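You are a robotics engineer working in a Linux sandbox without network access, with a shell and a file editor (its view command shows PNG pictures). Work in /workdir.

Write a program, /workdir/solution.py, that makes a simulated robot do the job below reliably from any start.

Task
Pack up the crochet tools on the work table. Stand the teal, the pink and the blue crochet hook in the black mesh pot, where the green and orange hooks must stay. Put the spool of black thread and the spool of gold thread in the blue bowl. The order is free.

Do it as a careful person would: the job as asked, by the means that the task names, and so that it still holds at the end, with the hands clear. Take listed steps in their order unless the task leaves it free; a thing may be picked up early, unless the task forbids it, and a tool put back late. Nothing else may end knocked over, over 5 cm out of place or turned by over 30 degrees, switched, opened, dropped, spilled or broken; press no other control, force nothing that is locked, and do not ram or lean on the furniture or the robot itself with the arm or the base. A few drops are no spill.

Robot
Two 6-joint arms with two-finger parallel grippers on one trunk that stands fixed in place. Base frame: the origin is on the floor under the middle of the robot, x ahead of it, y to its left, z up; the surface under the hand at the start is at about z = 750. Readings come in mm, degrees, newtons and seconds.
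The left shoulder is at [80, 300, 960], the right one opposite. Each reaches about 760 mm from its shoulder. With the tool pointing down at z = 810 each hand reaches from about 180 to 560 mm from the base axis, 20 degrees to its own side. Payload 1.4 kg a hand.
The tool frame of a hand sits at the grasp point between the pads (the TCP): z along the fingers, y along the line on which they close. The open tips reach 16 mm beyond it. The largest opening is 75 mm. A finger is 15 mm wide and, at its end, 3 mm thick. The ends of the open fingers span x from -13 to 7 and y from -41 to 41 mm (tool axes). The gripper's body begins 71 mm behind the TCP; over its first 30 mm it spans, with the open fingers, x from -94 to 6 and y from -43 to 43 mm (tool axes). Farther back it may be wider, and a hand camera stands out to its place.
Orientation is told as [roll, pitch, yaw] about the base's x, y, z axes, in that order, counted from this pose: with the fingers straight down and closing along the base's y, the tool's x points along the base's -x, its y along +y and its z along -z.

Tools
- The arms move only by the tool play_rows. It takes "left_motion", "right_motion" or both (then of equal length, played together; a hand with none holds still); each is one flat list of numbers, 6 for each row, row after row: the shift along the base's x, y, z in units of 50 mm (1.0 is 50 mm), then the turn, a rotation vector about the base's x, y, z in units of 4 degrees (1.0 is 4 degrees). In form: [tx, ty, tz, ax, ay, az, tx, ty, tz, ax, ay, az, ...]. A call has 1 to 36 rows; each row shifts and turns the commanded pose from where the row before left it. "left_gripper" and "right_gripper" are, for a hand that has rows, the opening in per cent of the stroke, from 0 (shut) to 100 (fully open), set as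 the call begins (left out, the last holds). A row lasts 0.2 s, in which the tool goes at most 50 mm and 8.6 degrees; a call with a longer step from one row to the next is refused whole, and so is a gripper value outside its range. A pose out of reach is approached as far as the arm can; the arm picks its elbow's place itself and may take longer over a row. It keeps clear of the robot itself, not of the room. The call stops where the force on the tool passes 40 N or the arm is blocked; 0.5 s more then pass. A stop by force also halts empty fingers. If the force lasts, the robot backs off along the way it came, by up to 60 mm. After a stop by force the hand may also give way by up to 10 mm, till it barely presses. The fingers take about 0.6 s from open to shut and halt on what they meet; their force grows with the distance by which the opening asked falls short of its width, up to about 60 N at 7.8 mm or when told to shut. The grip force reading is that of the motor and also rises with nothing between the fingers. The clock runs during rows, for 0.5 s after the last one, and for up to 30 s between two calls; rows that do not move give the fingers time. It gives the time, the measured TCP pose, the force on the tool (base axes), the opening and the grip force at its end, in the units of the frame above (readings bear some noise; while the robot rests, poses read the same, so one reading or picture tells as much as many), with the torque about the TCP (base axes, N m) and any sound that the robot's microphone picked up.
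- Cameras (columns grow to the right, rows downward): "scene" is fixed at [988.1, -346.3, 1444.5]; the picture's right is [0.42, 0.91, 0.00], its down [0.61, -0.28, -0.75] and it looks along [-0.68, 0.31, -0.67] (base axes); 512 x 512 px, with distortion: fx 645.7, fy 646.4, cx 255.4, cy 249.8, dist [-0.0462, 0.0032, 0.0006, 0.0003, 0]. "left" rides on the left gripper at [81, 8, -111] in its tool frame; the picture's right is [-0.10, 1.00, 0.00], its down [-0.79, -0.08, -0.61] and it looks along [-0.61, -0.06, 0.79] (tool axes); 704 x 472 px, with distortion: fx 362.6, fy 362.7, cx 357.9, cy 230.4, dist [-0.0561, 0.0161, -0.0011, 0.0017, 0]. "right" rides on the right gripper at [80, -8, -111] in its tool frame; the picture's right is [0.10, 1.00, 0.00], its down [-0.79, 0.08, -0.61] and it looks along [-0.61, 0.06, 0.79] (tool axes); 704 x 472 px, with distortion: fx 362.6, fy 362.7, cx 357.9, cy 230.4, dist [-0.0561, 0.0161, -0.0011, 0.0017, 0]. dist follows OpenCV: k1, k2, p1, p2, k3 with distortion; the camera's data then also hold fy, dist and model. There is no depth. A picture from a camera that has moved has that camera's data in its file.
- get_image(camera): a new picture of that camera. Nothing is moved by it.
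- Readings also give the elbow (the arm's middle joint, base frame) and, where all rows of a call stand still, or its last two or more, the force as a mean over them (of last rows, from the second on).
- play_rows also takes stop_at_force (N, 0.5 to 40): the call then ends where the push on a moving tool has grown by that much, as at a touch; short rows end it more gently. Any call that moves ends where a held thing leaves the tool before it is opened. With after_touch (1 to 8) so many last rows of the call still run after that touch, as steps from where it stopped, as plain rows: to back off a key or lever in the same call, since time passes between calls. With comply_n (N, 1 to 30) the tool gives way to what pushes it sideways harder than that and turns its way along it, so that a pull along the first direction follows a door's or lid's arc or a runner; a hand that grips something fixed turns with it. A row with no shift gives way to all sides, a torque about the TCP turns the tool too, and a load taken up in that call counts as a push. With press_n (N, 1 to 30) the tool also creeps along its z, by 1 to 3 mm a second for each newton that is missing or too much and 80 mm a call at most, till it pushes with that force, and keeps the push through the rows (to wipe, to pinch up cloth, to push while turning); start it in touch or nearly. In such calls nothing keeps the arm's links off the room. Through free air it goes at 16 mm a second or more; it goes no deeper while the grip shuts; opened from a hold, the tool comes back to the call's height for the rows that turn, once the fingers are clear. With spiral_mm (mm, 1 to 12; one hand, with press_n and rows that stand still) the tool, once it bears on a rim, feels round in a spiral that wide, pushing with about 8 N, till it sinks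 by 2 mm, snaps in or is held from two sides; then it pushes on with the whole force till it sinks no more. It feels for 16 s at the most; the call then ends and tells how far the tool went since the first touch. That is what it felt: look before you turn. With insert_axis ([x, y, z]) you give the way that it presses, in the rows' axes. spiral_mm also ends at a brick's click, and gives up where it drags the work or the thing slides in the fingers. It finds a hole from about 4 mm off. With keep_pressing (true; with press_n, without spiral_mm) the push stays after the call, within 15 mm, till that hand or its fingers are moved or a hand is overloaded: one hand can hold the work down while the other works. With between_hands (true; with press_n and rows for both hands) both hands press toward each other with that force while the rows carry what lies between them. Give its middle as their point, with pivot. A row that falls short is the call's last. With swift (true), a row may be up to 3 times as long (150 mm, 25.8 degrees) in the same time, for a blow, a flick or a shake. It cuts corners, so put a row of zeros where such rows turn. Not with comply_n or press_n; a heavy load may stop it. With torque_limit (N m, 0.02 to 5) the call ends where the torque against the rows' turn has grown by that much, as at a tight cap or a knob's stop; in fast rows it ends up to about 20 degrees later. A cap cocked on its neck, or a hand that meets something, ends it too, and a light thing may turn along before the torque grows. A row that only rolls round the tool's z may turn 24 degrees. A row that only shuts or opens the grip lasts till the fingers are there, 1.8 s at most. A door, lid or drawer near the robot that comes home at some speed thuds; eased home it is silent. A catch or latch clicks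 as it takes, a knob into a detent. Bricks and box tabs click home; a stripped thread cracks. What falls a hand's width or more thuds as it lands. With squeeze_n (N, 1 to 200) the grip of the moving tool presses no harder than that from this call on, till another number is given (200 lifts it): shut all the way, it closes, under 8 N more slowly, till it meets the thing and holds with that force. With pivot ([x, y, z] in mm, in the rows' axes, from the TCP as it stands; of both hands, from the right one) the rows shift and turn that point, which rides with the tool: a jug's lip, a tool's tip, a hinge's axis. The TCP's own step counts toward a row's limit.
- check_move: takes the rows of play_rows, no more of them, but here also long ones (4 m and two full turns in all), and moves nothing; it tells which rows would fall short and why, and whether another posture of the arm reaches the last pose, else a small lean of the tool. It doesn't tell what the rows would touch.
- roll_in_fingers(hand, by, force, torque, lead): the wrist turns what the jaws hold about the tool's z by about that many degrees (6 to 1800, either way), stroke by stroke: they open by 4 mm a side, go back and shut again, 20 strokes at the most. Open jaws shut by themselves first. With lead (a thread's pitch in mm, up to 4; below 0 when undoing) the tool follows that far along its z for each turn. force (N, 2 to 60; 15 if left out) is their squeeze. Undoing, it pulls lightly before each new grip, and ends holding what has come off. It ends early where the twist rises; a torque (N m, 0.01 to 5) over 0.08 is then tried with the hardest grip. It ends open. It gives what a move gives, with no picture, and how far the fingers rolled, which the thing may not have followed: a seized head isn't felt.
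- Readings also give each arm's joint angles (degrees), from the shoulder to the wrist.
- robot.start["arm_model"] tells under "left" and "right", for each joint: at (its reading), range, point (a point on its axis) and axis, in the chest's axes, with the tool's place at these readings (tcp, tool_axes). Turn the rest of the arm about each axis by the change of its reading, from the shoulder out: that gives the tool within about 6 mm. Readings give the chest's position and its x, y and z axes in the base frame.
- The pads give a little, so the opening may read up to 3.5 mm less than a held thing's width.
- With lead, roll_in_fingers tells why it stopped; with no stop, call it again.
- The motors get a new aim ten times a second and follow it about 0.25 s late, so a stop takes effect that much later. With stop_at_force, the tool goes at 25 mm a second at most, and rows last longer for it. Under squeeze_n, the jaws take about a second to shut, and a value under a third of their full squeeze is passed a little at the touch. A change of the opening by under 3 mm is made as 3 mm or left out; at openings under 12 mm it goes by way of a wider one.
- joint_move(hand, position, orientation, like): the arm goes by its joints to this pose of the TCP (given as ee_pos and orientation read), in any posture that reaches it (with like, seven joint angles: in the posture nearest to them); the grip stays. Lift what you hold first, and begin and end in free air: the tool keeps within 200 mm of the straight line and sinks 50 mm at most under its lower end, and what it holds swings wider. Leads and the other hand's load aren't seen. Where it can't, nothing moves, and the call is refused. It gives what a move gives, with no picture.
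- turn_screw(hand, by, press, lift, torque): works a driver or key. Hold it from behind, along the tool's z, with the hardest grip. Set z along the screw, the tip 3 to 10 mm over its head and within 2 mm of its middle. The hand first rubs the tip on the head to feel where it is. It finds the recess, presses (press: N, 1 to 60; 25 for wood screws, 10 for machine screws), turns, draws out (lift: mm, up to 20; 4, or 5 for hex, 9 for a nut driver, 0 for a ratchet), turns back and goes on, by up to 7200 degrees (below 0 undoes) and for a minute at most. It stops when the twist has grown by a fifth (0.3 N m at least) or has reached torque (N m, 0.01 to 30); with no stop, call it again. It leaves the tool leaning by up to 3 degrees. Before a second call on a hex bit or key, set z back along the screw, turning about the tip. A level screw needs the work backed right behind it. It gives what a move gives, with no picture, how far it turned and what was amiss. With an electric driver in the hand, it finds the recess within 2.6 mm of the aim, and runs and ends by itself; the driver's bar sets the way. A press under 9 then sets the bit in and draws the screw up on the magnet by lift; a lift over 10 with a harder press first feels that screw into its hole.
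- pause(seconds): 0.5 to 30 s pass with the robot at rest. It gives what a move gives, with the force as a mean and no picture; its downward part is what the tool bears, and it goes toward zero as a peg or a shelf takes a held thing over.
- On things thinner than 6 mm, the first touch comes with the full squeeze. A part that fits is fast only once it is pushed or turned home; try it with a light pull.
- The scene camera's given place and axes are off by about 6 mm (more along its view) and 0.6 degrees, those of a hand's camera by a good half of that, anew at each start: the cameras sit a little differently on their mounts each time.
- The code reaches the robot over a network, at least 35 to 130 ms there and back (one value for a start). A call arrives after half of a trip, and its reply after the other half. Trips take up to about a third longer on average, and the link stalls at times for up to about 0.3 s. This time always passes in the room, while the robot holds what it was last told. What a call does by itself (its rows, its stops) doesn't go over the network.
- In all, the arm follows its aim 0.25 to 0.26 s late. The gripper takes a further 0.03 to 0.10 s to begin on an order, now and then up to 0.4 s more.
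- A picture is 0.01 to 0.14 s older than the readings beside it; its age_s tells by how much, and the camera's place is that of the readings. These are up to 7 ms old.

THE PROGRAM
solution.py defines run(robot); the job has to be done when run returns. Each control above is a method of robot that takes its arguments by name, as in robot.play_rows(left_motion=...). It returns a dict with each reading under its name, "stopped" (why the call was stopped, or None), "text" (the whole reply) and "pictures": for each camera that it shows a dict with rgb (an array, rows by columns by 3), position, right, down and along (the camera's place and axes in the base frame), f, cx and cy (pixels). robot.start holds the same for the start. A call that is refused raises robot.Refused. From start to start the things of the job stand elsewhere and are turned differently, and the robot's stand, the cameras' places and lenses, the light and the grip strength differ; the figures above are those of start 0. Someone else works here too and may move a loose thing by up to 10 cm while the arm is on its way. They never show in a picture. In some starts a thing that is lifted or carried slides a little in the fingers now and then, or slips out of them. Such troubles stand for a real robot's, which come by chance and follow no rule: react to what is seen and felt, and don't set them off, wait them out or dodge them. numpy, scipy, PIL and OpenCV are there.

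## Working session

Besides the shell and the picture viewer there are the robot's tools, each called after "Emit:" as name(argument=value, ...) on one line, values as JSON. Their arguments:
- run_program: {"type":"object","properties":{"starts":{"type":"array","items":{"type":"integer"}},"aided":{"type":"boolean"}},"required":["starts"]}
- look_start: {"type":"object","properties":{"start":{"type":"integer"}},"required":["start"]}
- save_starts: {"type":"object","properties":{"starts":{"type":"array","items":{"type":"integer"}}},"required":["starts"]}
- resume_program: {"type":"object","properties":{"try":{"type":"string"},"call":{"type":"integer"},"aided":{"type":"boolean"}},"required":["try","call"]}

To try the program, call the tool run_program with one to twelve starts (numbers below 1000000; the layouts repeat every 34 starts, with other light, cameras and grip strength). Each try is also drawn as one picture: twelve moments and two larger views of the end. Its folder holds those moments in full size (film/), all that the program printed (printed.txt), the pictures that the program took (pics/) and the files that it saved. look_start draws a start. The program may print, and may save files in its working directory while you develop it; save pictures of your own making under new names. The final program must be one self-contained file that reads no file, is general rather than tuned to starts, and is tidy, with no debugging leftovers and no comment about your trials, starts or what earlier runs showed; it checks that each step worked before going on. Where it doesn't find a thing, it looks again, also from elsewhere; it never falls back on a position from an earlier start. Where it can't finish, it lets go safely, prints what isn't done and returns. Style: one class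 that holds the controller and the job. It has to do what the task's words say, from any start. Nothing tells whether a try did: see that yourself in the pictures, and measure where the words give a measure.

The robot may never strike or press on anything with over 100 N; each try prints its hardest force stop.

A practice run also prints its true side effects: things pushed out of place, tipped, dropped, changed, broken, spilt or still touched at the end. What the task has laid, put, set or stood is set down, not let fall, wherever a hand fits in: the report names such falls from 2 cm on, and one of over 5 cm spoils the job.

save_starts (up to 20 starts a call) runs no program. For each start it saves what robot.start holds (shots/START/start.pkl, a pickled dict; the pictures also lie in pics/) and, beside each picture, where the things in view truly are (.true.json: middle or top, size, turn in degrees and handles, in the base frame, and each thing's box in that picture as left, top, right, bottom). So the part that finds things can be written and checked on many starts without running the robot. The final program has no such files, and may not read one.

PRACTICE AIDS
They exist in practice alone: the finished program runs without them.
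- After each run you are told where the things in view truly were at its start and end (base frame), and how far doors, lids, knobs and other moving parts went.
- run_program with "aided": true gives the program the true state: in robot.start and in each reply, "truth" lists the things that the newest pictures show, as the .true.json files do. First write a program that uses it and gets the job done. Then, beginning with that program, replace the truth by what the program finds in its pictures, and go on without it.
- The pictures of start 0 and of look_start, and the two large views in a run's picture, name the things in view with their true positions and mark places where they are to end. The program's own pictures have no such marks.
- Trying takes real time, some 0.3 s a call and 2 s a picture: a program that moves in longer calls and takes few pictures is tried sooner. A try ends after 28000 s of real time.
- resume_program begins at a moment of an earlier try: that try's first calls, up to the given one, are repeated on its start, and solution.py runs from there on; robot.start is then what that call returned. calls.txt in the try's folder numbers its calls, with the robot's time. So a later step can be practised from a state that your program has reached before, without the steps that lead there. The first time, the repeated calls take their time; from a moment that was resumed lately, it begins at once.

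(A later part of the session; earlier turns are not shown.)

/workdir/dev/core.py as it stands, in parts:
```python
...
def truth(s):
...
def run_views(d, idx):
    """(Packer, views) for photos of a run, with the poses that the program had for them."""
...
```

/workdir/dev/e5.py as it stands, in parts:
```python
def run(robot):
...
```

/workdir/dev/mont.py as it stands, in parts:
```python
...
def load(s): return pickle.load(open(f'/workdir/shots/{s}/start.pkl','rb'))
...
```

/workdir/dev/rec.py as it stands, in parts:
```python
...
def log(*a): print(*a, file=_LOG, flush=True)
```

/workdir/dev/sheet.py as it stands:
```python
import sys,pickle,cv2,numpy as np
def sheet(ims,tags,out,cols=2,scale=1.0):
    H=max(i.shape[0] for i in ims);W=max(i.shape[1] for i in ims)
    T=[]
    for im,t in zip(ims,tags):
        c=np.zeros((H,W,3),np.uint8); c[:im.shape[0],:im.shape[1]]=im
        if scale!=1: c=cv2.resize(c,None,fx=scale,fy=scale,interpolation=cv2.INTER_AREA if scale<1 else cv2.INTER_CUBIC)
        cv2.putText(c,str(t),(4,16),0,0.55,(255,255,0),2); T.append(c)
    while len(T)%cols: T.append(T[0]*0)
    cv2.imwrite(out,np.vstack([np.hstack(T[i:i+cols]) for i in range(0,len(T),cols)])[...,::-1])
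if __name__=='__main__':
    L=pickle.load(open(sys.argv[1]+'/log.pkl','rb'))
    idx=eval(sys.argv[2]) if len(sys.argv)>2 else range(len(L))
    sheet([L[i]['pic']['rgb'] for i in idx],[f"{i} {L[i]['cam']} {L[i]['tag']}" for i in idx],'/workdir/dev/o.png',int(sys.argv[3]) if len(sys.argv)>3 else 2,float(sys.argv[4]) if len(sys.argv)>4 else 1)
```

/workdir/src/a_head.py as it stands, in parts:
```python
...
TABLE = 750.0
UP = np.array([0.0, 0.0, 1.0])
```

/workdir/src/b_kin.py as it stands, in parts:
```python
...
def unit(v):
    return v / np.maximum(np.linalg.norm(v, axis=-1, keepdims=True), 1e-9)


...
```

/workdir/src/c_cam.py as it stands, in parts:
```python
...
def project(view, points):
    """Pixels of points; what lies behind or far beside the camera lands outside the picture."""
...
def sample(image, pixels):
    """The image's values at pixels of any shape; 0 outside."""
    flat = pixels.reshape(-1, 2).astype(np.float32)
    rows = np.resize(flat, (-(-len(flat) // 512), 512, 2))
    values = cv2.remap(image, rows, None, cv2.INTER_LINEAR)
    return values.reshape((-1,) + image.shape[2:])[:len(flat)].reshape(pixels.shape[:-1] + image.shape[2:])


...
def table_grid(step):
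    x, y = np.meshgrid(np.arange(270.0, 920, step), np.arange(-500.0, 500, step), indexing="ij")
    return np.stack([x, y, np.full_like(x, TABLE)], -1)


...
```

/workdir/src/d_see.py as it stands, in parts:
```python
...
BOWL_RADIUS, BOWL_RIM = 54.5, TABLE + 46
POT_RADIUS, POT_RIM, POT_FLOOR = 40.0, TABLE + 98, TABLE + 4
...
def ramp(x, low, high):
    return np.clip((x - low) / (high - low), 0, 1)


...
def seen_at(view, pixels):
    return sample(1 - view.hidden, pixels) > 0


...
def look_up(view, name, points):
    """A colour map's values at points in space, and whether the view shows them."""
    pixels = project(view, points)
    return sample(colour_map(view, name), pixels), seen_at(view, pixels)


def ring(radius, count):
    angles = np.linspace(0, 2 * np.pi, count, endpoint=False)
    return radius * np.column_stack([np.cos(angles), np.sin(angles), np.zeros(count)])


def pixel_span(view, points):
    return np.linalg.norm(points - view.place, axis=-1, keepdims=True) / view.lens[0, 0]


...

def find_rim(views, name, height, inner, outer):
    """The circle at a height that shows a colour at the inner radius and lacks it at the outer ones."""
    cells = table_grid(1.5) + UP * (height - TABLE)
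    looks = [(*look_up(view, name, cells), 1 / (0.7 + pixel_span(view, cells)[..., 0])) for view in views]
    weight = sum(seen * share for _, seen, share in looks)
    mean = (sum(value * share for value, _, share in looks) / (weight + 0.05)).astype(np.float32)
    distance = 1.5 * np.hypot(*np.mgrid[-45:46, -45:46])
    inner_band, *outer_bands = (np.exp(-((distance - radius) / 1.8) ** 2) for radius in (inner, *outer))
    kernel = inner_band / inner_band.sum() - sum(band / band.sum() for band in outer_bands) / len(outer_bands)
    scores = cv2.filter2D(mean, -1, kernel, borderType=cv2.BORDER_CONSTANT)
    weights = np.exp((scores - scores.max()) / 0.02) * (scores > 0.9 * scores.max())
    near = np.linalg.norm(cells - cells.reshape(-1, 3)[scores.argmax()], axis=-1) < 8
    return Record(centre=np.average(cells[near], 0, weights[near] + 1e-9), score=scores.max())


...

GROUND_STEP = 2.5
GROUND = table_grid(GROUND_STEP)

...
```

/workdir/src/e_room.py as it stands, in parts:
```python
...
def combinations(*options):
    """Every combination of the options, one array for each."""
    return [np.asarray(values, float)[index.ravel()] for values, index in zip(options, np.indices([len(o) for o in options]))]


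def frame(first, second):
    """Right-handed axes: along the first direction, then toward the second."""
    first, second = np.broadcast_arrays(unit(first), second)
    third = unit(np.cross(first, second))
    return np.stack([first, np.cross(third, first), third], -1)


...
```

View /workdir/dev/o.png

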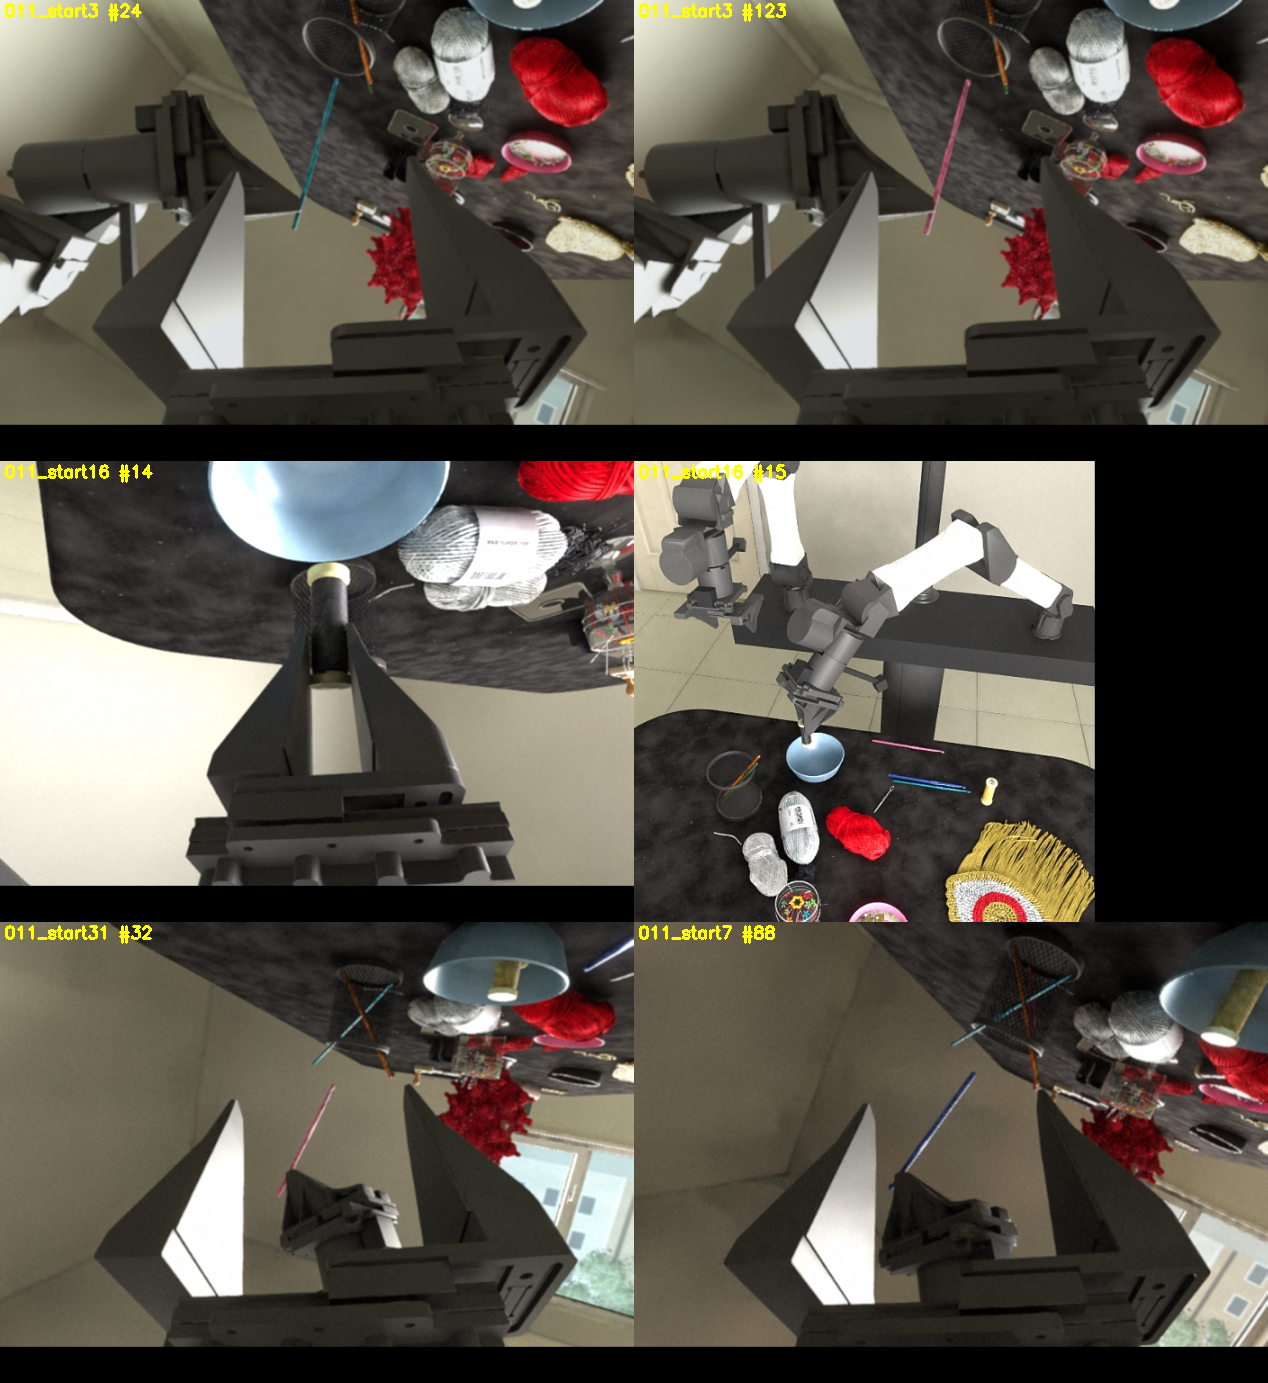

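```bash
cd /workdir && python - <<'EOF'
import re
p='src/d_see.py'; s=open(p).read()
s=s.replace('''GROUND_STEP = 2.5
GROUND =''','''def aim_at_rim(view, name, centre):
    """The shift across the line of sight that lays a vessel's rim on where one view shows it."""
    outward = ring(1, 60)
    points = centre - 1.5 * UP + outward * (POT_RADIUS - 1.5 if name == "pot" else BOWL_RADIUS)
    step = unit(np.cross(np.cross(outward, UP), view.place - points)) * (1.5 + 2 * pixel_span(view, points))
    seen = seen_at(view, project(view, points))
    brightness = np.log(view.colour[..., 2] + 15)
    across, shift = frame(centre - view.place, [0.01, 0, 1])[:, 1:], np.zeros(3)
    for span in (9.0, 1.5):
        shifts = shift + np.column_stack(combinations(*[np.linspace(-span, span, 19)] * 2)) @ across.T
        inner, middle, outer = (sample(brightness, project(view, points + shifts[:, None] + k * step)) for k in (-1, 0, 1))
        if name == "pot":
            contrast = ramp(middle - np.maximum(inner, outer), 0, 0.3)
        else:
            contrast = ramp(np.minimum(inner - outer, 2 * (middle - outer)), 0, 0.7) * ramp(inner - middle, -0.3, 0)
        scores = (contrast * seen).sum(1) / max(seen.sum(), 25)
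        weights = np.exp((scores - scores.max()) / 0.03)
        shift = weights @ shifts / weights.sum()
    return Record(shift=shift, score=scores.max(), share=seen.mean())


GROUND_STEP = 2.5
GROUND =''')
open(p,'w').write(s)
EOF
cd dev && cat > t2.py <<'EOF'
from core import *
def nonsurvey(d):
    L=open(f'/workdir/runs/{d}/log.txt').read().splitlines(); out=[]; ctx=[]
    for l in L:
        w=l.split()
        if len(w)>1 and w[1] in ('place_spool','inspect_bowl','stand_hook','inspect_pot','approach','take_spool','take_hook'): ctx=w[1]
        if len(w)>1 and w[1]=='photo': out.append((int(w[2][1:]),w[3],ctx))
    return out
if __name__=='__main__':
  for d in ['008_start0','011_start1','011_start16','011_start3','011_start7','011_start31']:
    P=pickle.load(open(f'/workdir/runs/{d}/poses.pkl','rb'))[0]
    L=[x for x in nonsurvey(d) if x[2] in ('place_spool','inspect_bowl','stand_hook','inspect_pot')][:26]
    m,views=run_views(d,[x[0] for x in L]); print(d)
    o={'pot':'','bowl':''}
    for (i,c,ctx),v in zip(L,views):
        name='bowl' if ctx in ('place_spool','inspect_bowl') else 'pot'; cen=P[i][5 if name=='bowl' else 6]
        r=aim_at_rim(v,name,cen); f=max(aim_at_rim(v,name,cen+e).score for e in np.vstack([ring(28,8),ring(60,8)]))
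        el=np.degrees(np.arcsin(unit(v.place-cen)[2]))
        o[name]+=f' {i}{c[0]} e{el:.0f} sh{r.share:.1f} s{r.score:.2f}/{f:.2f} d{np.linalg.norm(r.shift):.1f} |'
    for k in o: print('  ',k,o[k])
EOF
python t2.py
```

```text
008_start0
   pot  22l e34 sh1.0 s0.88/0.47 d3.1 | 23r e66 sh1.0 s0.77/0.28 d1.7 | 24l e20 sh1.0 s0.41/0.27 d5.2 | 25s e54 sh0.8 s0.70/0.23 d1.2 | 27l e34 sh1.0 s0.67/0.19 d3.5 | 28r e58 sh1.0 s0.90/0.23 d5.0 | 29l e19 sh1.0 s0.61/0.40 d3.9 | 30s e54 sh1.0 s0.68/0.28 d1.0 | 32l e35 sh1.0 s0.72/0.40 d4.5 | 33r e67 sh1.0 s0.73/0.27 d2.3 | 34l e20 sh1.0 s0.37/0.29 d5.2 | 35s e54 sh0.9 s0.52/0.29 d1.0 |
   bowl 
011_start1
   pot  25l e33 sh1.0 s0.82/0.26 d0.9 | 26l e33 sh1.0 s0.82/0.27 d0.9 | 27r e67 sh1.0 s0.80/0.30 d0.8 | 28l e20 sh1.0 s0.82/0.50 d1.6 | 29s e60 sh0.0 s0.00/0.01 d0.0 | 31l e33 sh1.0 s0.88/0.40 d2.2 | 32l e33 sh1.0 s0.89/0.41 d2.3 | 33r e67 sh1.0 s0.80/0.28 d0.3 | 34l e20 sh1.0 s0.79/0.50 d2.5 | 35s e60 sh0.0 s0.00/0.01 d0.0 | 51l e33 sh1.0 s0.91/0.30 d1.4 | 52l e32 sh1.0 s0.88/0.42 d2.1 | 53l e32 sh1.0 s0.83/0.44 d2.0 | 54r e67 sh1.0 s0.77/0.31 d1.4 | 55l e20 sh1.0 s0.39/0.32 d7.2 | 56s e60 sh0.0 s0.00/0.01 d0.0 |
   bowl  14l e25 sh0.6 s0.22/0.34 d4.8 | 15s e60 sh0.6 s0.00/0.32 d7.0 | 16l e59 sh1.0 s0.10/0.30 d1.9 | 17s e60 sh1.0 s0.00/0.32 d1.3 | 19l e29 sh0.8 s0.12/0.43 d4.3 | 20s e60 sh0.8 s0.00/0.38 d5.4 | 21l e60 sh1.0 s0.04/0.35 d1.7 | 22s e60 sh1.0 s0.00/0.37 d5.6 | 70r e53 sh1.0 s0.24/0.31 d7.2 | 71s e60 sh0.8 s0.35/0.47 d12.2 |
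011_start16
   pot  52l e35 sh1.0 s0.64/0.31 d4.0 | 53l e34 sh1.0 s0.81/0.47 d5.1 | 54l e34 sh1.0 s0.84/0.50 d5.1 | 55r e67 sh1.0 s0.74/0.24 d5.5 | 56l e19 sh1.0 s0.35/0.29 d5.5 | 57s e49 sh1.0 s0.81/0.17 d0.4 | 87l e34 sh1.0 s0.57/0.33 d4.3 | 88l e34 sh1.0 s0.60/0.27 d2.8 | 89l e34 sh1.0 s0.62/0.30 d3.4 | 90r e73 sh1.0 s0.80/0.19 d8.1 | 91l e25 sh1.0 s0.58/0.40 d5.2 | 92s e49 sh1.0 s0.73/0.21 d0.8 | 174l e34 sh1.0 s0.73/0.55 d4.4 | 175l e33 sh1.0 s0.71/0.60 d4.6 | 176l e33 sh1.0 s0.72/0.57 d4.4 | 177r e67 sh1.0 s0.73/0.25 d5.2 |
   bowl  14l e42 sh0.6 s0.21/0.30 d10.3 | 15s e49 sh0.9 s0.19/0.22 d2.0 | 29l e42 sh0.6 s0.30/0.29 d10.2 | 30s e49 sh0.9 s0.18/0.24 d1.5 | 31l e59 sh1.0 s0.10/0.20 d4.4 | 32s e49 sh1.0 s0.20/0.24 d2.2 | 47l e42 sh1.0 s0.07/0.22 d3.2 | 48s e49 sh1.0 s0.21/0.26 d2.9 | 49l e59 sh1.0 s0.08/0.25 d0.4 | 50s e49 sh1.0 s0.20/0.27 d1.2 |
011_start3
   pot  24l e34 sh1.0 s0.92/0.47 d6.7 | 38l e34 sh1.0 s0.89/0.50 d6.8 | 52l e34 sh1.0 s0.89/0.48 d6.9 | 80l e34 sh1.0 s0.85/0.49 d7.2 | 94l e34 sh1.0 s0.89/0.50 d8.1 | 108l e34 sh1.0 s0.86/0.48 d6.8 | 123l e34 sh1.0 s0.89/0.51 d6.9 | 137l e34 sh1.0 s0.86/0.50 d6.9 | 151l e34 sh1.0 s0.88/0.49 d6.4 | 152l e34 sh1.0 s0.82/0.48 d6.5 | 167l e34 sh1.0 s0.88/0.49 d7.1 | 181l e34 sh1.0 s0.92/0.48 d7.1 | 195l e34 sh1.0 s0.87/0.50 d7.1 | 210l e34 sh1.0 s0.86/0.48 d6.8 | 224l e34 sh1.0 s0.87/0.50 d7.3 | 238l e34 sh1.0 s0.89/0.47 d6.7 | 253l e34 sh1.0 s0.90/0.49 d6.8 | 267l e34 sh1.0 s0.86/0.49 d7.1 |
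   bowl  14r e31 sh0.5 s0.34/0.34 d9.2 | 15s e43 sh0.9 s0.20/0.19 d2.5 | 16r e53 sh1.0 s0.23/0.27 d5.9 | 17s e43 sh1.0 s0.20/0.26 d1.9 | 19r e28 sh0.7 s0.04/0.27 d2.0 | 20s e43 sh1.0 s0.20/0.27 d2.4 | 21r e53 sh1.0 s0.30/0.29 d5.9 | 22s e43 sh1.0 s0.21/0.26 d2.3 |
011_start7
   pot  48l e28 sh1.0 s0.53/0.31 d4.6 | 49l e28 sh1.0 s0.51/0.26 d4.6 | 50r e59 sh1.0 s0.88/0.31 d2.6 | 51l e20 sh1.0 s0.42/0.30 d3.0 | 52s e53 sh0.8 s0.70/0.35 d1.3 | 54l e27 sh1.0 s0.57/0.42 d4.1 | 55l e27 sh1.0 s0.56/0.36 d4.5 | 56r e56 sh1.0 s0.72/0.27 d1.3 | 57l e19 sh1.0 s0.43/0.27 d5.5 | 58s e53 sh0.6 s0.85/0.36 d1.2 | 88l e10 sh1.0 s0.57/0.47 d5.9 | 102l e10 sh1.0 s0.55/0.41 d4.9 | 116l e10 sh1.0 s0.58/0.48 d5.5 | 144l e9 sh1.0 s0.56/0.48 d5.1 | 158l e10 sh1.0 s0.58/0.45 d5.6 | 172l e10 sh1.0 s0.55/0.46 d5.4 | 213l e9 sh1.0 s0.59/0.49 d5.5 | 227l e9 sh1.0 s0.56/0.45 d5.8 |
   bowl  42l e30 sh0.5 s0.25/0.38 d8.2 | 43s e46 sh0.9 s0.04/0.22 d2.1 | 44l e60 sh1.0 s0.11/0.27 d3.9 | 45s e46 sh1.0 s0.02/0.22 d0.5 |
011_start31
   pot  25l e36 sh1.0 s0.67/0.35 d2.8 | 26l e36 sh1.0 s0.67/0.34 d3.1 | 27r e59 sh1.0 s0.93/0.29 d3.1 | 28l e20 sh1.0 s0.52/0.34 d0.8 | 29s e60 sh1.0 s0.80/0.26 d0.9 | 32l e7 sh1.0 s0.44/0.44 d3.2 | 46l e9 sh1.0 s0.59/0.51 d2.6 | 47l e32 sh1.0 s0.84/0.25 d1.0 | 48l e32 sh1.0 s0.83/0.26 d0.9 | 49r e53 sh1.0 s0.77/0.27 d0.4 | 50l e20 sh1.0 s0.44/0.32 d6.7 | 51s e60 sh1.0 s0.75/0.26 d1.7 | 53l e9 sh1.0 s0.55/0.49 d2.1 |
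   bowl  14l e22 sh0.6 s0.16/0.40 d5.2 | 15s e57 sh0.8 s0.17/0.20 d2.6 | 16l e59 sh1.0 s0.05/0.26 d1.5 | 17s e57 sh1.0 s0.18/0.24 d2.7 | 19l e22 sh0.7 s0.16/0.40 d6.3 | 20s e57 sh1.0 s0.19/0.24 d2.7 | 21l e59 sh1.0 s0.02/0.28 d2.9 | 22s e57 sh1.0 s0.22/0.24 d3.3 |
```

```bash
cd /workdir && python - <<'EOF'
p='src/d_see.py'; s=open(p).read()
s=s.replace("np.cross(np.cross(outward, UP), view.place - points)","np.cross(np.cross(UP, outward), view.place - points)")
s=s.replace('''        if name == "pot":
            contrast = ramp(middle - np.maximum(inner, outer), 0, 0.3)
        else:
            contrast = ramp(np.minimum(inner - outer, 2 * (middle - outer)), 0, 0.7) * ramp(inner - middle, -0.3, 0)
''','''        contrast = np.clip((middle - (inner + outer) / 2) / 0.35 if name == "pot" else (inner - outer) / 0.8, -1, 1)
        contrast -= np.abs(np.clip(inner - outer if name == "pot" else 2 * middle - inner - outer, -1, 1)) / 3
''')
open(p,'w').write(s)
EOF
cd dev && python t2.py
```

```text
008_start0
   pot  22l e34 sh1.0 s0.87/0.23 d3.2 | 23r e66 sh1.0 s0.75/0.23 d1.7 | 24l e20 sh1.0 s0.33/0.15 d3.1 | 25s e54 sh0.8 s0.71/0.16 d0.9 | 27l e34 sh1.0 s0.73/0.18 d4.0 | 28r e58 sh1.0 s0.85/0.08 d5.1 | 29l e19 sh1.0 s0.66/0.37 d3.9 | 30s e54 sh1.0 s0.73/0.16 d0.9 | 32l e35 sh1.0 s0.78/0.28 d4.6 | 33r e67 sh1.0 s0.72/0.15 d2.2 | 34l e20 sh1.0 s0.24/0.18 d2.9 | 35s e54 sh0.9 s0.62/0.16 d0.8 |
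   bowl 
011_start1
   pot  25l e33 sh1.0 s0.80/0.18 d1.1 | 26l e33 sh1.0 s0.79/0.18 d1.0 | 27r e67 sh1.0 s0.81/0.21 d0.7 | 28l e20 sh1.0 s0.81/0.33 d1.5 | 29s e60 sh0.0 s0.00/0.04 d0.0 | 31l e33 sh1.0 s0.82/0.13 d2.3 | 32l e33 sh1.0 s0.82/0.18 d2.4 | 33r e67 sh1.0 s0.81/0.26 d0.2 | 34l e20 sh1.0 s0.77/0.29 d2.5 | 35s e60 sh0.0 s0.00/0.03 d0.0 | 51l e33 sh1.0 s0.84/0.18 d1.4 | 52l e32 sh1.0 s0.81/0.24 d2.1 | 53l e32 sh1.0 s0.78/0.20 d2.0 | 54r e67 sh1.0 s0.76/0.25 d1.5 | 55l e20 sh1.0 s0.23/0.20 d7.1 | 56s e60 sh0.0 s0.00/0.02 d0.0 |
   bowl  14l e25 sh0.6 s0.37/0.37 d3.3 | 15s e60 sh0.6 s0.85/0.10 d2.0 | 16l e59 sh1.0 s0.77/0.14 d3.9 | 17s e60 sh1.0 s0.74/0.14 d3.6 | 19l e29 sh0.8 s0.42/0.22 d3.1 | 20s e60 sh0.8 s0.81/0.20 d2.1 | 21l e60 sh1.0 s0.73/0.17 d3.8 | 22s e60 sh1.0 s0.72/0.20 d3.5 | 70r e53 sh1.0 s0.78/0.20 d3.2 | 71s e60 sh0.8 s0.74/0.34 d1.7 |
011_start16
   pot  52l e35 sh1.0 s0.74/0.15 d4.5 | 53l e34 sh1.0 s0.84/0.29 d5.1 | 54l e34 sh1.0 s0.84/0.26 d5.2 | 55r e67 sh1.0 s0.72/0.27 d5.3 | 56l e19 sh1.0 s0.27/0.20 d2.0 | 57s e49 sh1.0 s0.79/0.13 d0.5 | 87l e34 sh1.0 s0.67/0.15 d4.6 | 88l e34 sh1.0 s0.68/0.12 d3.1 | 89l e34 sh1.0 s0.65/0.18 d4.0 | 90r e73 sh1.0 s0.81/0.21 d8.1 | 91l e25 sh1.0 s0.62/0.33 d5.5 | 92s e49 sh1.0 s0.68/0.16 d1.2 | 174l e34 sh1.0 s0.77/0.38 d3.9 | 175l e33 sh1.0 s0.77/0.41 d3.9 | 176l e33 sh1.0 s0.77/0.41 d3.9 | 177r e67 sh1.0 s0.70/0.25 d5.2 |
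   bowl  14l e42 sh0.6 s0.74/0.41 d5.8 | 15s e49 sh0.9 s0.71/0.61 d8.1 | 29l e42 sh0.6 s0.84/0.45 d4.6 | 30s e49 sh0.9 s0.71/0.55 d7.8 | 31l e59 sh1.0 s0.75/0.16 d6.6 | 32s e49 sh1.0 s0.69/0.56 d7.1 | 47l e42 sh1.0 s0.62/0.23 d1.0 | 48s e49 sh1.0 s0.69/0.50 d4.9 | 49l e59 sh1.0 s0.75/0.20 d3.4 | 50s e49 sh1.0 s0.69/0.46 d5.0 |
011_start3
   pot  24l e34 sh1.0 s0.89/0.26 d6.7 | 38l e34 sh1.0 s0.88/0.25 d6.8 | 52l e34 sh1.0 s0.89/0.24 d6.9 | 80l e34 sh1.0 s0.86/0.21 d7.2 | 94l e34 sh1.0 s0.89/0.22 d8.1 | 108l e34 sh1.0 s0.88/0.19 d6.8 | 123l e34 sh1.0 s0.88/0.26 d6.9 | 137l e34 sh1.0 s0.88/0.22 d6.9 | 151l e34 sh1.0 s0.89/0.26 d6.4 | 152l e34 sh1.0 s0.85/0.20 d6.5 | 167l e34 sh1.0 s0.87/0.25 d7.1 | 181l e34 sh1.0 s0.91/0.23 d7.2 | 195l e34 sh1.0 s0.87/0.27 d7.2 | 210l e34 sh1.0 s0.87/0.26 d6.9 | 224l e34 sh1.0 s0.87/0.23 d7.3 | 238l e34 sh1.0 s0.87/0.25 d6.7 | 253l e34 sh1.0 s0.89/0.26 d6.8 | 267l e34 sh1.0 s0.87/0.25 d7.1 |
   bowl  14r e31 sh0.5 s0.63/0.47 d1.6 | 15s e43 sh0.9 s0.67/0.47 d6.3 | 16r e53 sh1.0 s0.81/0.18 d2.8 | 17s e43 sh1.0 s0.67/0.45 d6.2 | 19r e28 sh0.7 s0.65/0.44 d1.0 | 20s e43 sh1.0 s0.64/0.46 d6.2 | 21r e53 sh1.0 s0.75/0.17 d2.6 | 22s e43 sh1.0 s0.64/0.39 d6.0 |
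011_start7
   pot  48l e28 sh1.0 s0.65/0.32 d5.3 | 49l e28 sh1.0 s0.63/0.29 d5.4 | 50r e59 sh1.0 s0.87/0.20 d2.7 | 51l e20 sh1.0 s0.40/0.20 d3.5 | 52s e53 sh0.8 s0.67/0.23 d0.7 | 54l e27 sh1.0 s0.63/0.40 d4.4 | 55l e27 sh1.0 s0.62/0.40 d4.7 | 56r e56 sh1.0 s0.77/0.21 d1.2 | 57l e19 sh1.0 s0.35/0.18 d5.8 | 58s e53 sh0.6 s0.79/0.29 d1.2 | 88l e10 sh1.0 s0.62/0.51 d5.6 | 102l e10 sh1.0 s0.65/0.47 d4.6 | 116l e10 sh1.0 s0.66/0.52 d5.0 | 144l e9 sh1.0 s0.62/0.55 d4.3 | 158l e10 sh1.0 s0.63/0.50 d5.0 | 172l e10 sh1.0 s0.63/0.48 d5.1 | 213l e9 sh1.0 s0.67/0.55 d4.8 | 227l e9 sh1.0 s0.65/0.55 d4.8 |
   bowl  42l e30 sh0.5 s0.69/0.45 d1.7 | 43s e46 sh0.9 s0.70/0.20 d2.7 | 44l e60 sh1.0 s0.75/0.15 d2.1 | 45s e46 sh1.0 s0.64/0.16 d2.7 |
011_start31
   pot  25l e36 sh1.0 s0.74/0.13 d3.1 | 26l e36 sh1.0 s0.71/0.09 d3.3 | 27r e59 sh1.0 s0.88/0.25 d3.1 | 28l e20 sh1.0 s0.58/0.25 d1.1 | 29s e60 sh1.0 s0.83/0.08 d0.6 | 32l e7 sh1.0 s0.40/0.43 d3.3 | 46l e9 sh1.0 s0.63/0.53 d2.7 | 47l e32 sh1.0 s0.80/0.10 d1.4 | 48l e32 sh1.0 s0.81/0.09 d1.2 | 49r e53 sh1.0 s0.76/0.20 d0.5 | 50l e20 sh1.0 s0.29/0.21 d6.7 | 51s e60 sh1.0 s0.77/0.10 d1.5 | 53l e9 sh1.0 s0.59/0.54 d2.3 |
   bowl  14l e22 sh0.6 s0.58/0.49 d3.5 | 15s e57 sh0.8 s0.74/0.26 d3.5 | 16l e59 sh1.0 s0.76/0.11 d2.3 | 17s e57 sh1.0 s0.72/0.21 d3.3 | 19l e22 sh0.7 s0.67/0.49 d3.1 | 20s e57 sh1.0 s0.70/0.21 d3.4 | 21l e59 sh1.0 s0.73/0.12 d2.2 | 22s e57 sh1.0 s0.72/0.18 d3.4 |
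```

```bash
cd /workdir/dev && cat > t3.py <<'EOF'
from core import *
from sheet import sheet
ims=[];tags=[]
for d,idx in [('011_start16',[15,31,49]),('011_start3',[15,16]),('011_start1',[17]),('011_start31',[17,16])]:
    P=pickle.load(open(f'/workdir/runs/{d}/poses.pkl','rb'))[0]; m,views=run_views(d,idx); T=truth(int(d.split('start')[1]))
    for i,v in zip(idx,views):
        c=P[i][5]; r=aim_at_rim(v,'bowl',c); print(d,i,'bowl-truth',(c-T['bowl']['centre'])[:2],'pot-truth',(P[i][6]-T['pot']['centre'])[:2],'shift',r.shift,T['bowl']['size'])
        u=project(v,c+ring(BOWL_RADIUS,40)); lo=np.maximum(u.min(0)-20,0).astype(int); hi=(u.max(0)+20).astype(int); k=380/(hi-lo).max()
        im=cv2.resize(v.rgb[lo[1]:hi[1],lo[0]:hi[0]],None,fx=k,fy=k,interpolation=cv2.INTER_CUBIC)
        for cc,col in ((c,(255,255,0)),(c+r.shift,(255,0,0))):
            for q in (project(v,cc-1.5*UP+ring(BOWL_RADIUS,40))-lo+0.5)*k-0.5: cv2.circle(im,(int(q[0]),int(q[1])),1,col,-1)
        ims.append(im);tags.append(f'{d} {i}')
sheet(ims,tags,'o.png',4,1)
EOF
python t3.py
```

```text
011_start16 15 bowl-truth [-6.  -0.6] pot-truth [-1.1  4.3] shift [ 5.   3.8 -5.2] [110.0, 107.0, 46.0]
011_start16 31 bowl-truth [-4.2 -1.8] pot-truth [0.  3.2] shift [5.2 3.8 1.5] [110.0, 107.0, 46.0]
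011_start16 49 bowl-truth [-1.4 -0.4] pot-truth [0.2 3.8] shift [2.  2.7 0.2] [110.0, 107.0, 46.0]
011_start3 15 bowl-truth [ 2.4 -4.5] pot-truth [5.1 0.5] shift [ 4.1  3.4 -3.5] [110.0, 107.0, 46.0]
011_start3 16 bowl-truth [ 2.4 -4.5] pot-truth [5.1 0.5] shift [1.  2.4 1.2] [110.0, 107.0, 46.0]
011_start1 17 bowl-truth [-0.6  3.9] pot-truth [2.3 9.4] shift [2.9 1.4 1.7] [110.0, 107.0, 46.0]
011_start31 17 bowl-truth [4.2 1.8] pot-truth [4.6 5.1] shift [ 2.4  1.8 -1.5] [110.0, 107.0, 46.0]
011_start31 16 bowl-truth [4.2 1.8] pot-truth [4.6 5.1] shift [ 1.4 -1.3  1.2] [110.0, 107.0, 46.0]
```

View /workdir/dev/o.png

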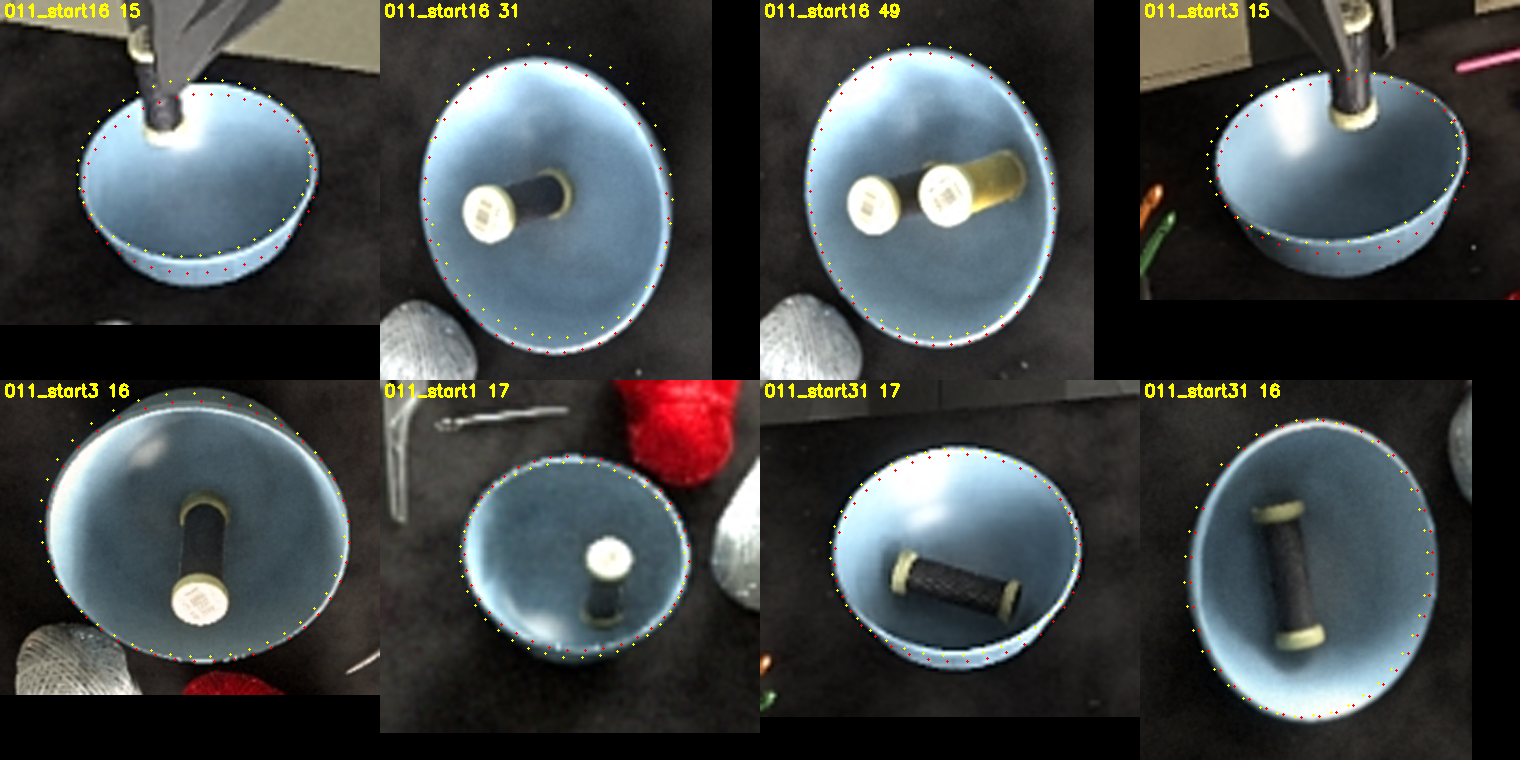

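```bash
cd /workdir && python - <<'EOF'
p='src/d_see.py'; s=open(p).read()
a=s.index('def find_rim('); b=s.index('GROUND_STEP = 2.5')
s=s[:a]+'''def rim_score(views, name, centres):
    """How well the views show a vessel's rim round each centre: the pot's as a pale line, the bowl's as its outline."""
    outward = ring(1, 60)
    points = centres[:, None] - 1.5 * UP + outward * (POT_RADIUS - 1.5 if name == "pot" else BOWL_RADIUS)
    usual = points.mean(0)
    total, weight = 0.0, 0.0
    for view in views:
        span, toward = pixel_span(view, usual), unit(view.place - usual)
        step = unit(np.cross(np.cross(UP, outward), toward)) * (1.5 + 2 * span)
        brightness = np.log(view.colour[..., 2] + 15)
        inner, middle, outer = (sample(brightness, project(view, points + k * step)) for k in (-1, 0, 1))
        line, edge = 2 * middle - inner - outer, inner - outer
        seen = seen_at(view, project(view, usual)) & (toward[:, 2] > 0.3)
        if name == "bowl":
            line, edge, seen = edge, line, seen & ((toward * outward).sum(1) < 0.25 * toward[:, 2])
        share = seen / (0.7 + span[:, 0])
        total += (np.clip(line / 0.7, -1, 1) - np.minimum(np.abs(edge), 1) / 3) @ share
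        weight += max(share.sum(), 20 / (0.7 + span.mean()) / len(views))
    return total / weight


def fit_rim(views, name, centre, directions):
    """A vessel's centre, shifted in the plane of two directions till its rim fits the views."""
    for span in (9.0, 1.5):
        centres = centre + np.column_stack(combinations(*[np.linspace(-span, span, 19)] * 2)) @ directions.T
        scores = rim_score(views, name, centres)
        weights = np.exp((scores - scores.max()) / 0.03)
        centre = weights @ centres / weights.sum()
    return Record(centre=centre, score=scores.max())


def find_vessel(views, name):
    """The circle at the rim's height that shows the vessel's colour just inside it and lacks it at other radii."""
    colour, height, radii = (("wire", POT_RIM, POT_RADIUS + np.array([-1.5, -8, 5])) if name == "pot" else
                             ("bowl", BOWL_RIM, BOWL_RADIUS + np.array([-4, 3])))
    cells = table_grid(1.5) + UP * (height - TABLE)
    looks = [(*look_up(view, colour, cells), 1 / (0.7 + pixel_span(view, cells)[..., 0])) for view in views]
    weight = sum(seen * share for _, seen, share in looks)
    mean = (sum(value * share for value, _, share in looks) / (weight + 0.05)).astype(np.float32)
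    distance = 1.5 * np.hypot(*np.mgrid[-45:46, -45:46])
    bands = np.exp(-((distance - radii[:, None, None]) / 1.8) ** 2)
    bands /= bands.sum((1, 2), keepdims=True)
    scores = cv2.filter2D(mean, -1, bands[0] - bands[1:].mean(0), borderType=cv2.BORDER_CONSTANT)
    return fit_rim(views, name, cells.reshape(-1, 3)[scores.argmax()], np.eye(3)[:, :2])


'''+s[b:]
open(p,'w').write(s)
EOF
cd dev && cat > surveys.py <<'EOF'
from core import *
def surveys(d):
    """Photo indices of each survey of a run."""
    start,calls=pickle.load(open(f'/workdir/runs/{d}/rec.pkl','rb')); shots=[i for i,(n,kw,r) in enumerate(calls) if r.get('pictures')]
    out=[]
    L=open(f'/workdir/runs/{d}/log.txt').read().splitlines()
    for k,l in enumerate(L):
        w=l.split()
        if len(w)>1 and w[1]=='survey' and 'take_stock' in L[min(k+1,len(L)-1)]:
            j=next(j for j,i in enumerate(shots) if i>=int(w[0][1:-1])); out.append(list(range(j,j+13)))
    return out
EOF
cat > t4.py <<'EOF'
from surveys import *
from t2 import nonsurvey
for d in ['008_start0','011_start1','011_start16','011_start3','011_start7','011_start31','011_start2']:
    S=surveys(d); T=truth(int(d.split('start')[1]))
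    for idx in S[:3]:
        m,views=run_views(d,idx); r={n:find_vessel(views,n) for n in ('bowl','pot')}
        print(d,idx[0],*[f"{n} {(r[n].centre-T[n]['centre'])[:2]} s{r[n].score:.2f}" for n in r])
        if idx is S[0]: C={n:r[n].centre for n in r}
    L=[x for x in nonsurvey(d) if x[2] in ('place_spool','inspect_bowl','stand_hook','inspect_pot')][:16]
    if not L: continue
    m,views=run_views(d,[x[0] for x in L]); o={'pot':'','bowl':''}
    for (i,c,ctx),v in zip(L,views):
        name='bowl' if ctx in ('place_spool','inspect_bowl') else 'pot'; cen=C[name]
        aim=lambda c:fit_rim([v],name,c,frame(c-v.place,[0.01,0,1])[:,1:])
        r=aim(cen); f=max(aim(cen+e).score for e in np.vstack([ring(35,8),ring(60,8)]))
        o[name]+=f' {i}{c[0]} {r.score:.2f}/{f:.2f} d{np.linalg.norm(r.centre-cen):.0f}|'
    for k in o: print('    ',k,o[k])
EOF
python t4.py
```

```text
008_start0 0 bowl [-3.4 -0.5] s0.73 pot [-4.  -0.3] s0.71
     pot  22l 0.87/0.23 d2| 23r 0.73/0.25 d1| 24l 0.33/0.43 d3| 25s 0.72/0.16 d1| 27l 0.72/0.18 d3| 28r 0.85/0.15 d4| 29l 0.73/0.47 d4| 30s 0.73/0.16 d1| 32l 0.76/0.21 d4| 33r 0.70/0.24 d1| 34l 0.24/0.24 d3| 35s 0.63/0.18 d1|
     bowl 
011_start1 0 bowl [2.5 7. ] s0.67 pot [2.8 8. ] s0.65
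011_start1 37 bowl [3.  6.5] s0.62 pot [2.3 8.1] s0.60
011_start1 57 bowl [3.1 7.6] s0.62 pot [2.6 8.4] s0.66
     pot  25l 0.79/0.16 d1| 26l 0.78/0.18 d1| 27r 0.80/0.21 d1| 28l 0.81/0.53 d1| 29s 0.00/0.04 d0| 31l 0.82/0.11 d1| 32l 0.83/0.18 d1| 33r 0.80/0.24 d2|
     bowl  14l 0.37/0.35 d3| 15s 0.85/0.19 d2| 16l 0.79/0.22 d4| 17s 0.83/0.22 d1| 19l 0.34/0.37 d2| 20s 0.86/0.22 d2| 21l 0.76/0.22 d4| 22s 0.81/0.21 d1|
011_start16 0 bowl [-2.2  1.5] s0.52 pot [-0.8  2.1] s0.24
011_start16 16 bowl [-0.4  3.3] s0.58 pot [-0.5  2.8] s0.26
011_start16 33 bowl [-2.1  2.8] s0.61 pot [-0.2  2.6] s0.28
     pot  52l 0.74/0.07 d4| 53l 0.85/0.27 d5| 54l 0.84/0.31 d5| 55r 0.70/0.31 d3| 56l 0.44/0.32 d7| 57s 0.79/0.13 d1|
     bowl  14l 0.76/0.18 d5| 15s 0.87/0.36 d2| 29l 0.84/0.21 d5| 30s 0.87/0.35 d2| 31l 0.80/0.20 d5| 32s 0.89/0.15 d2| 47l 0.66/0.28 d4| 48s 0.85/0.41 d2| 49l 0.79/0.19 d4| 50s 0.89/0.16 d2|
011_start3 0 bowl [ 5.3 -1.5] s0.71 pot [ 5.3 -0.9] s0.59
011_start3 25 bowl [ 5.5 -1.5] s0.65 pot [ 5.  -0.8] s0.66
011_start3 39 bowl [ 5.8 -1.9] s0.59 pot [ 5.  -1.2] s0.44
     pot  24l 0.89/0.19 d6| 38l 0.88/0.18 d7| 52l 0.88/0.19 d7| 80l 0.85/0.21 d7| 94l 0.89/0.29 d8| 108l 0.87/0.16 d6| 123l 0.88/0.23 d7| 137l 0.87/0.29 d7|
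     bowl  14r 0.61/0.34 d2| 15s 0.86/0.33 d1| 16r 0.77/0.18 d0| 17s 0.88/0.32 d1| 19r 0.65/0.32 d1| 20s 0.86/0.39 d1| 21r 0.77/0.22 d0| 22s 0.85/0.33 d1|
011_start7 0 bowl [ 3.8 -4.5] s0.73 pot [ 2.8 -4.3] s0.62
011_start7 14 bowl [ 3.3 -4.2] s0.72 pot [ 2.5 -4.1] s0.64
011_start7 28 bowl [ 4.  -3.9] s0.70 pot [ 2.9 -4. ] s0.59
     pot  48l 0.65/0.25 d4| 49l 0.63/0.24 d5| 50r 0.87/0.20 d3| 51l 0.56/0.18 d3| 52s 0.68/0.27 d1| 54l 0.63/0.52 d4| 55l 0.62/0.53 d4| 56r 0.75/0.30 d2| 57l 0.40/0.17 d5| 58s 0.78/0.29 d0| 88l 0.00/0.00 d0| 102l 0.00/0.00 d0|
     bowl  42l 0.69/0.47 d4| 43s 0.82/0.27 d2| 44l 0.80/0.23 d5| 45s 0.78/0.21 d2|
011_start31 0 bowl [5.2 3.7] s0.71 pot [4.9 4.7] s0.67
011_start31 33 bowl [4.7 4.2] s0.67 pot [4.6 4.8] s0.65
011_start31 54 bowl [4.5 3.5] s0.74 pot [211.  132.8] s0.03
     pot  25l 0.74/0.15 d3| 26l 0.71/0.12 d3| 27r 0.88/0.28 d3| 28l 0.58/0.27 d1| 29s 0.83/0.05 d0| 32l 0.00/0.00 d0| 46l 0.00/0.00 d0| 47l 0.80/0.17 d1|
     bowl  14l 0.44/0.21 d5| 15s 0.83/0.26 d2| 16l 0.80/0.13 d5| 17s 0.87/0.19 d2| 19l 0.65/0.31 d4| 20s 0.80/0.27 d2| 21l 0.80/0.19 d6| 22s 0.86/0.18 d2|
011_start2 0 bowl [-5.3  1.4] s0.70 pot [-5.8  0.5] s0.55
     pot 
     bowl  14l 0.81/0.52 d4| 15s 0.81/0.27 d1| 16l 0.82/0.28 d2| 17s 0.83/0.20 d1| 19l 0.67/0.18 d3| 20s 0.78/0.21 d2| 21l 0.80/0.26 d2| 22s 0.81/0.20 d2|
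```

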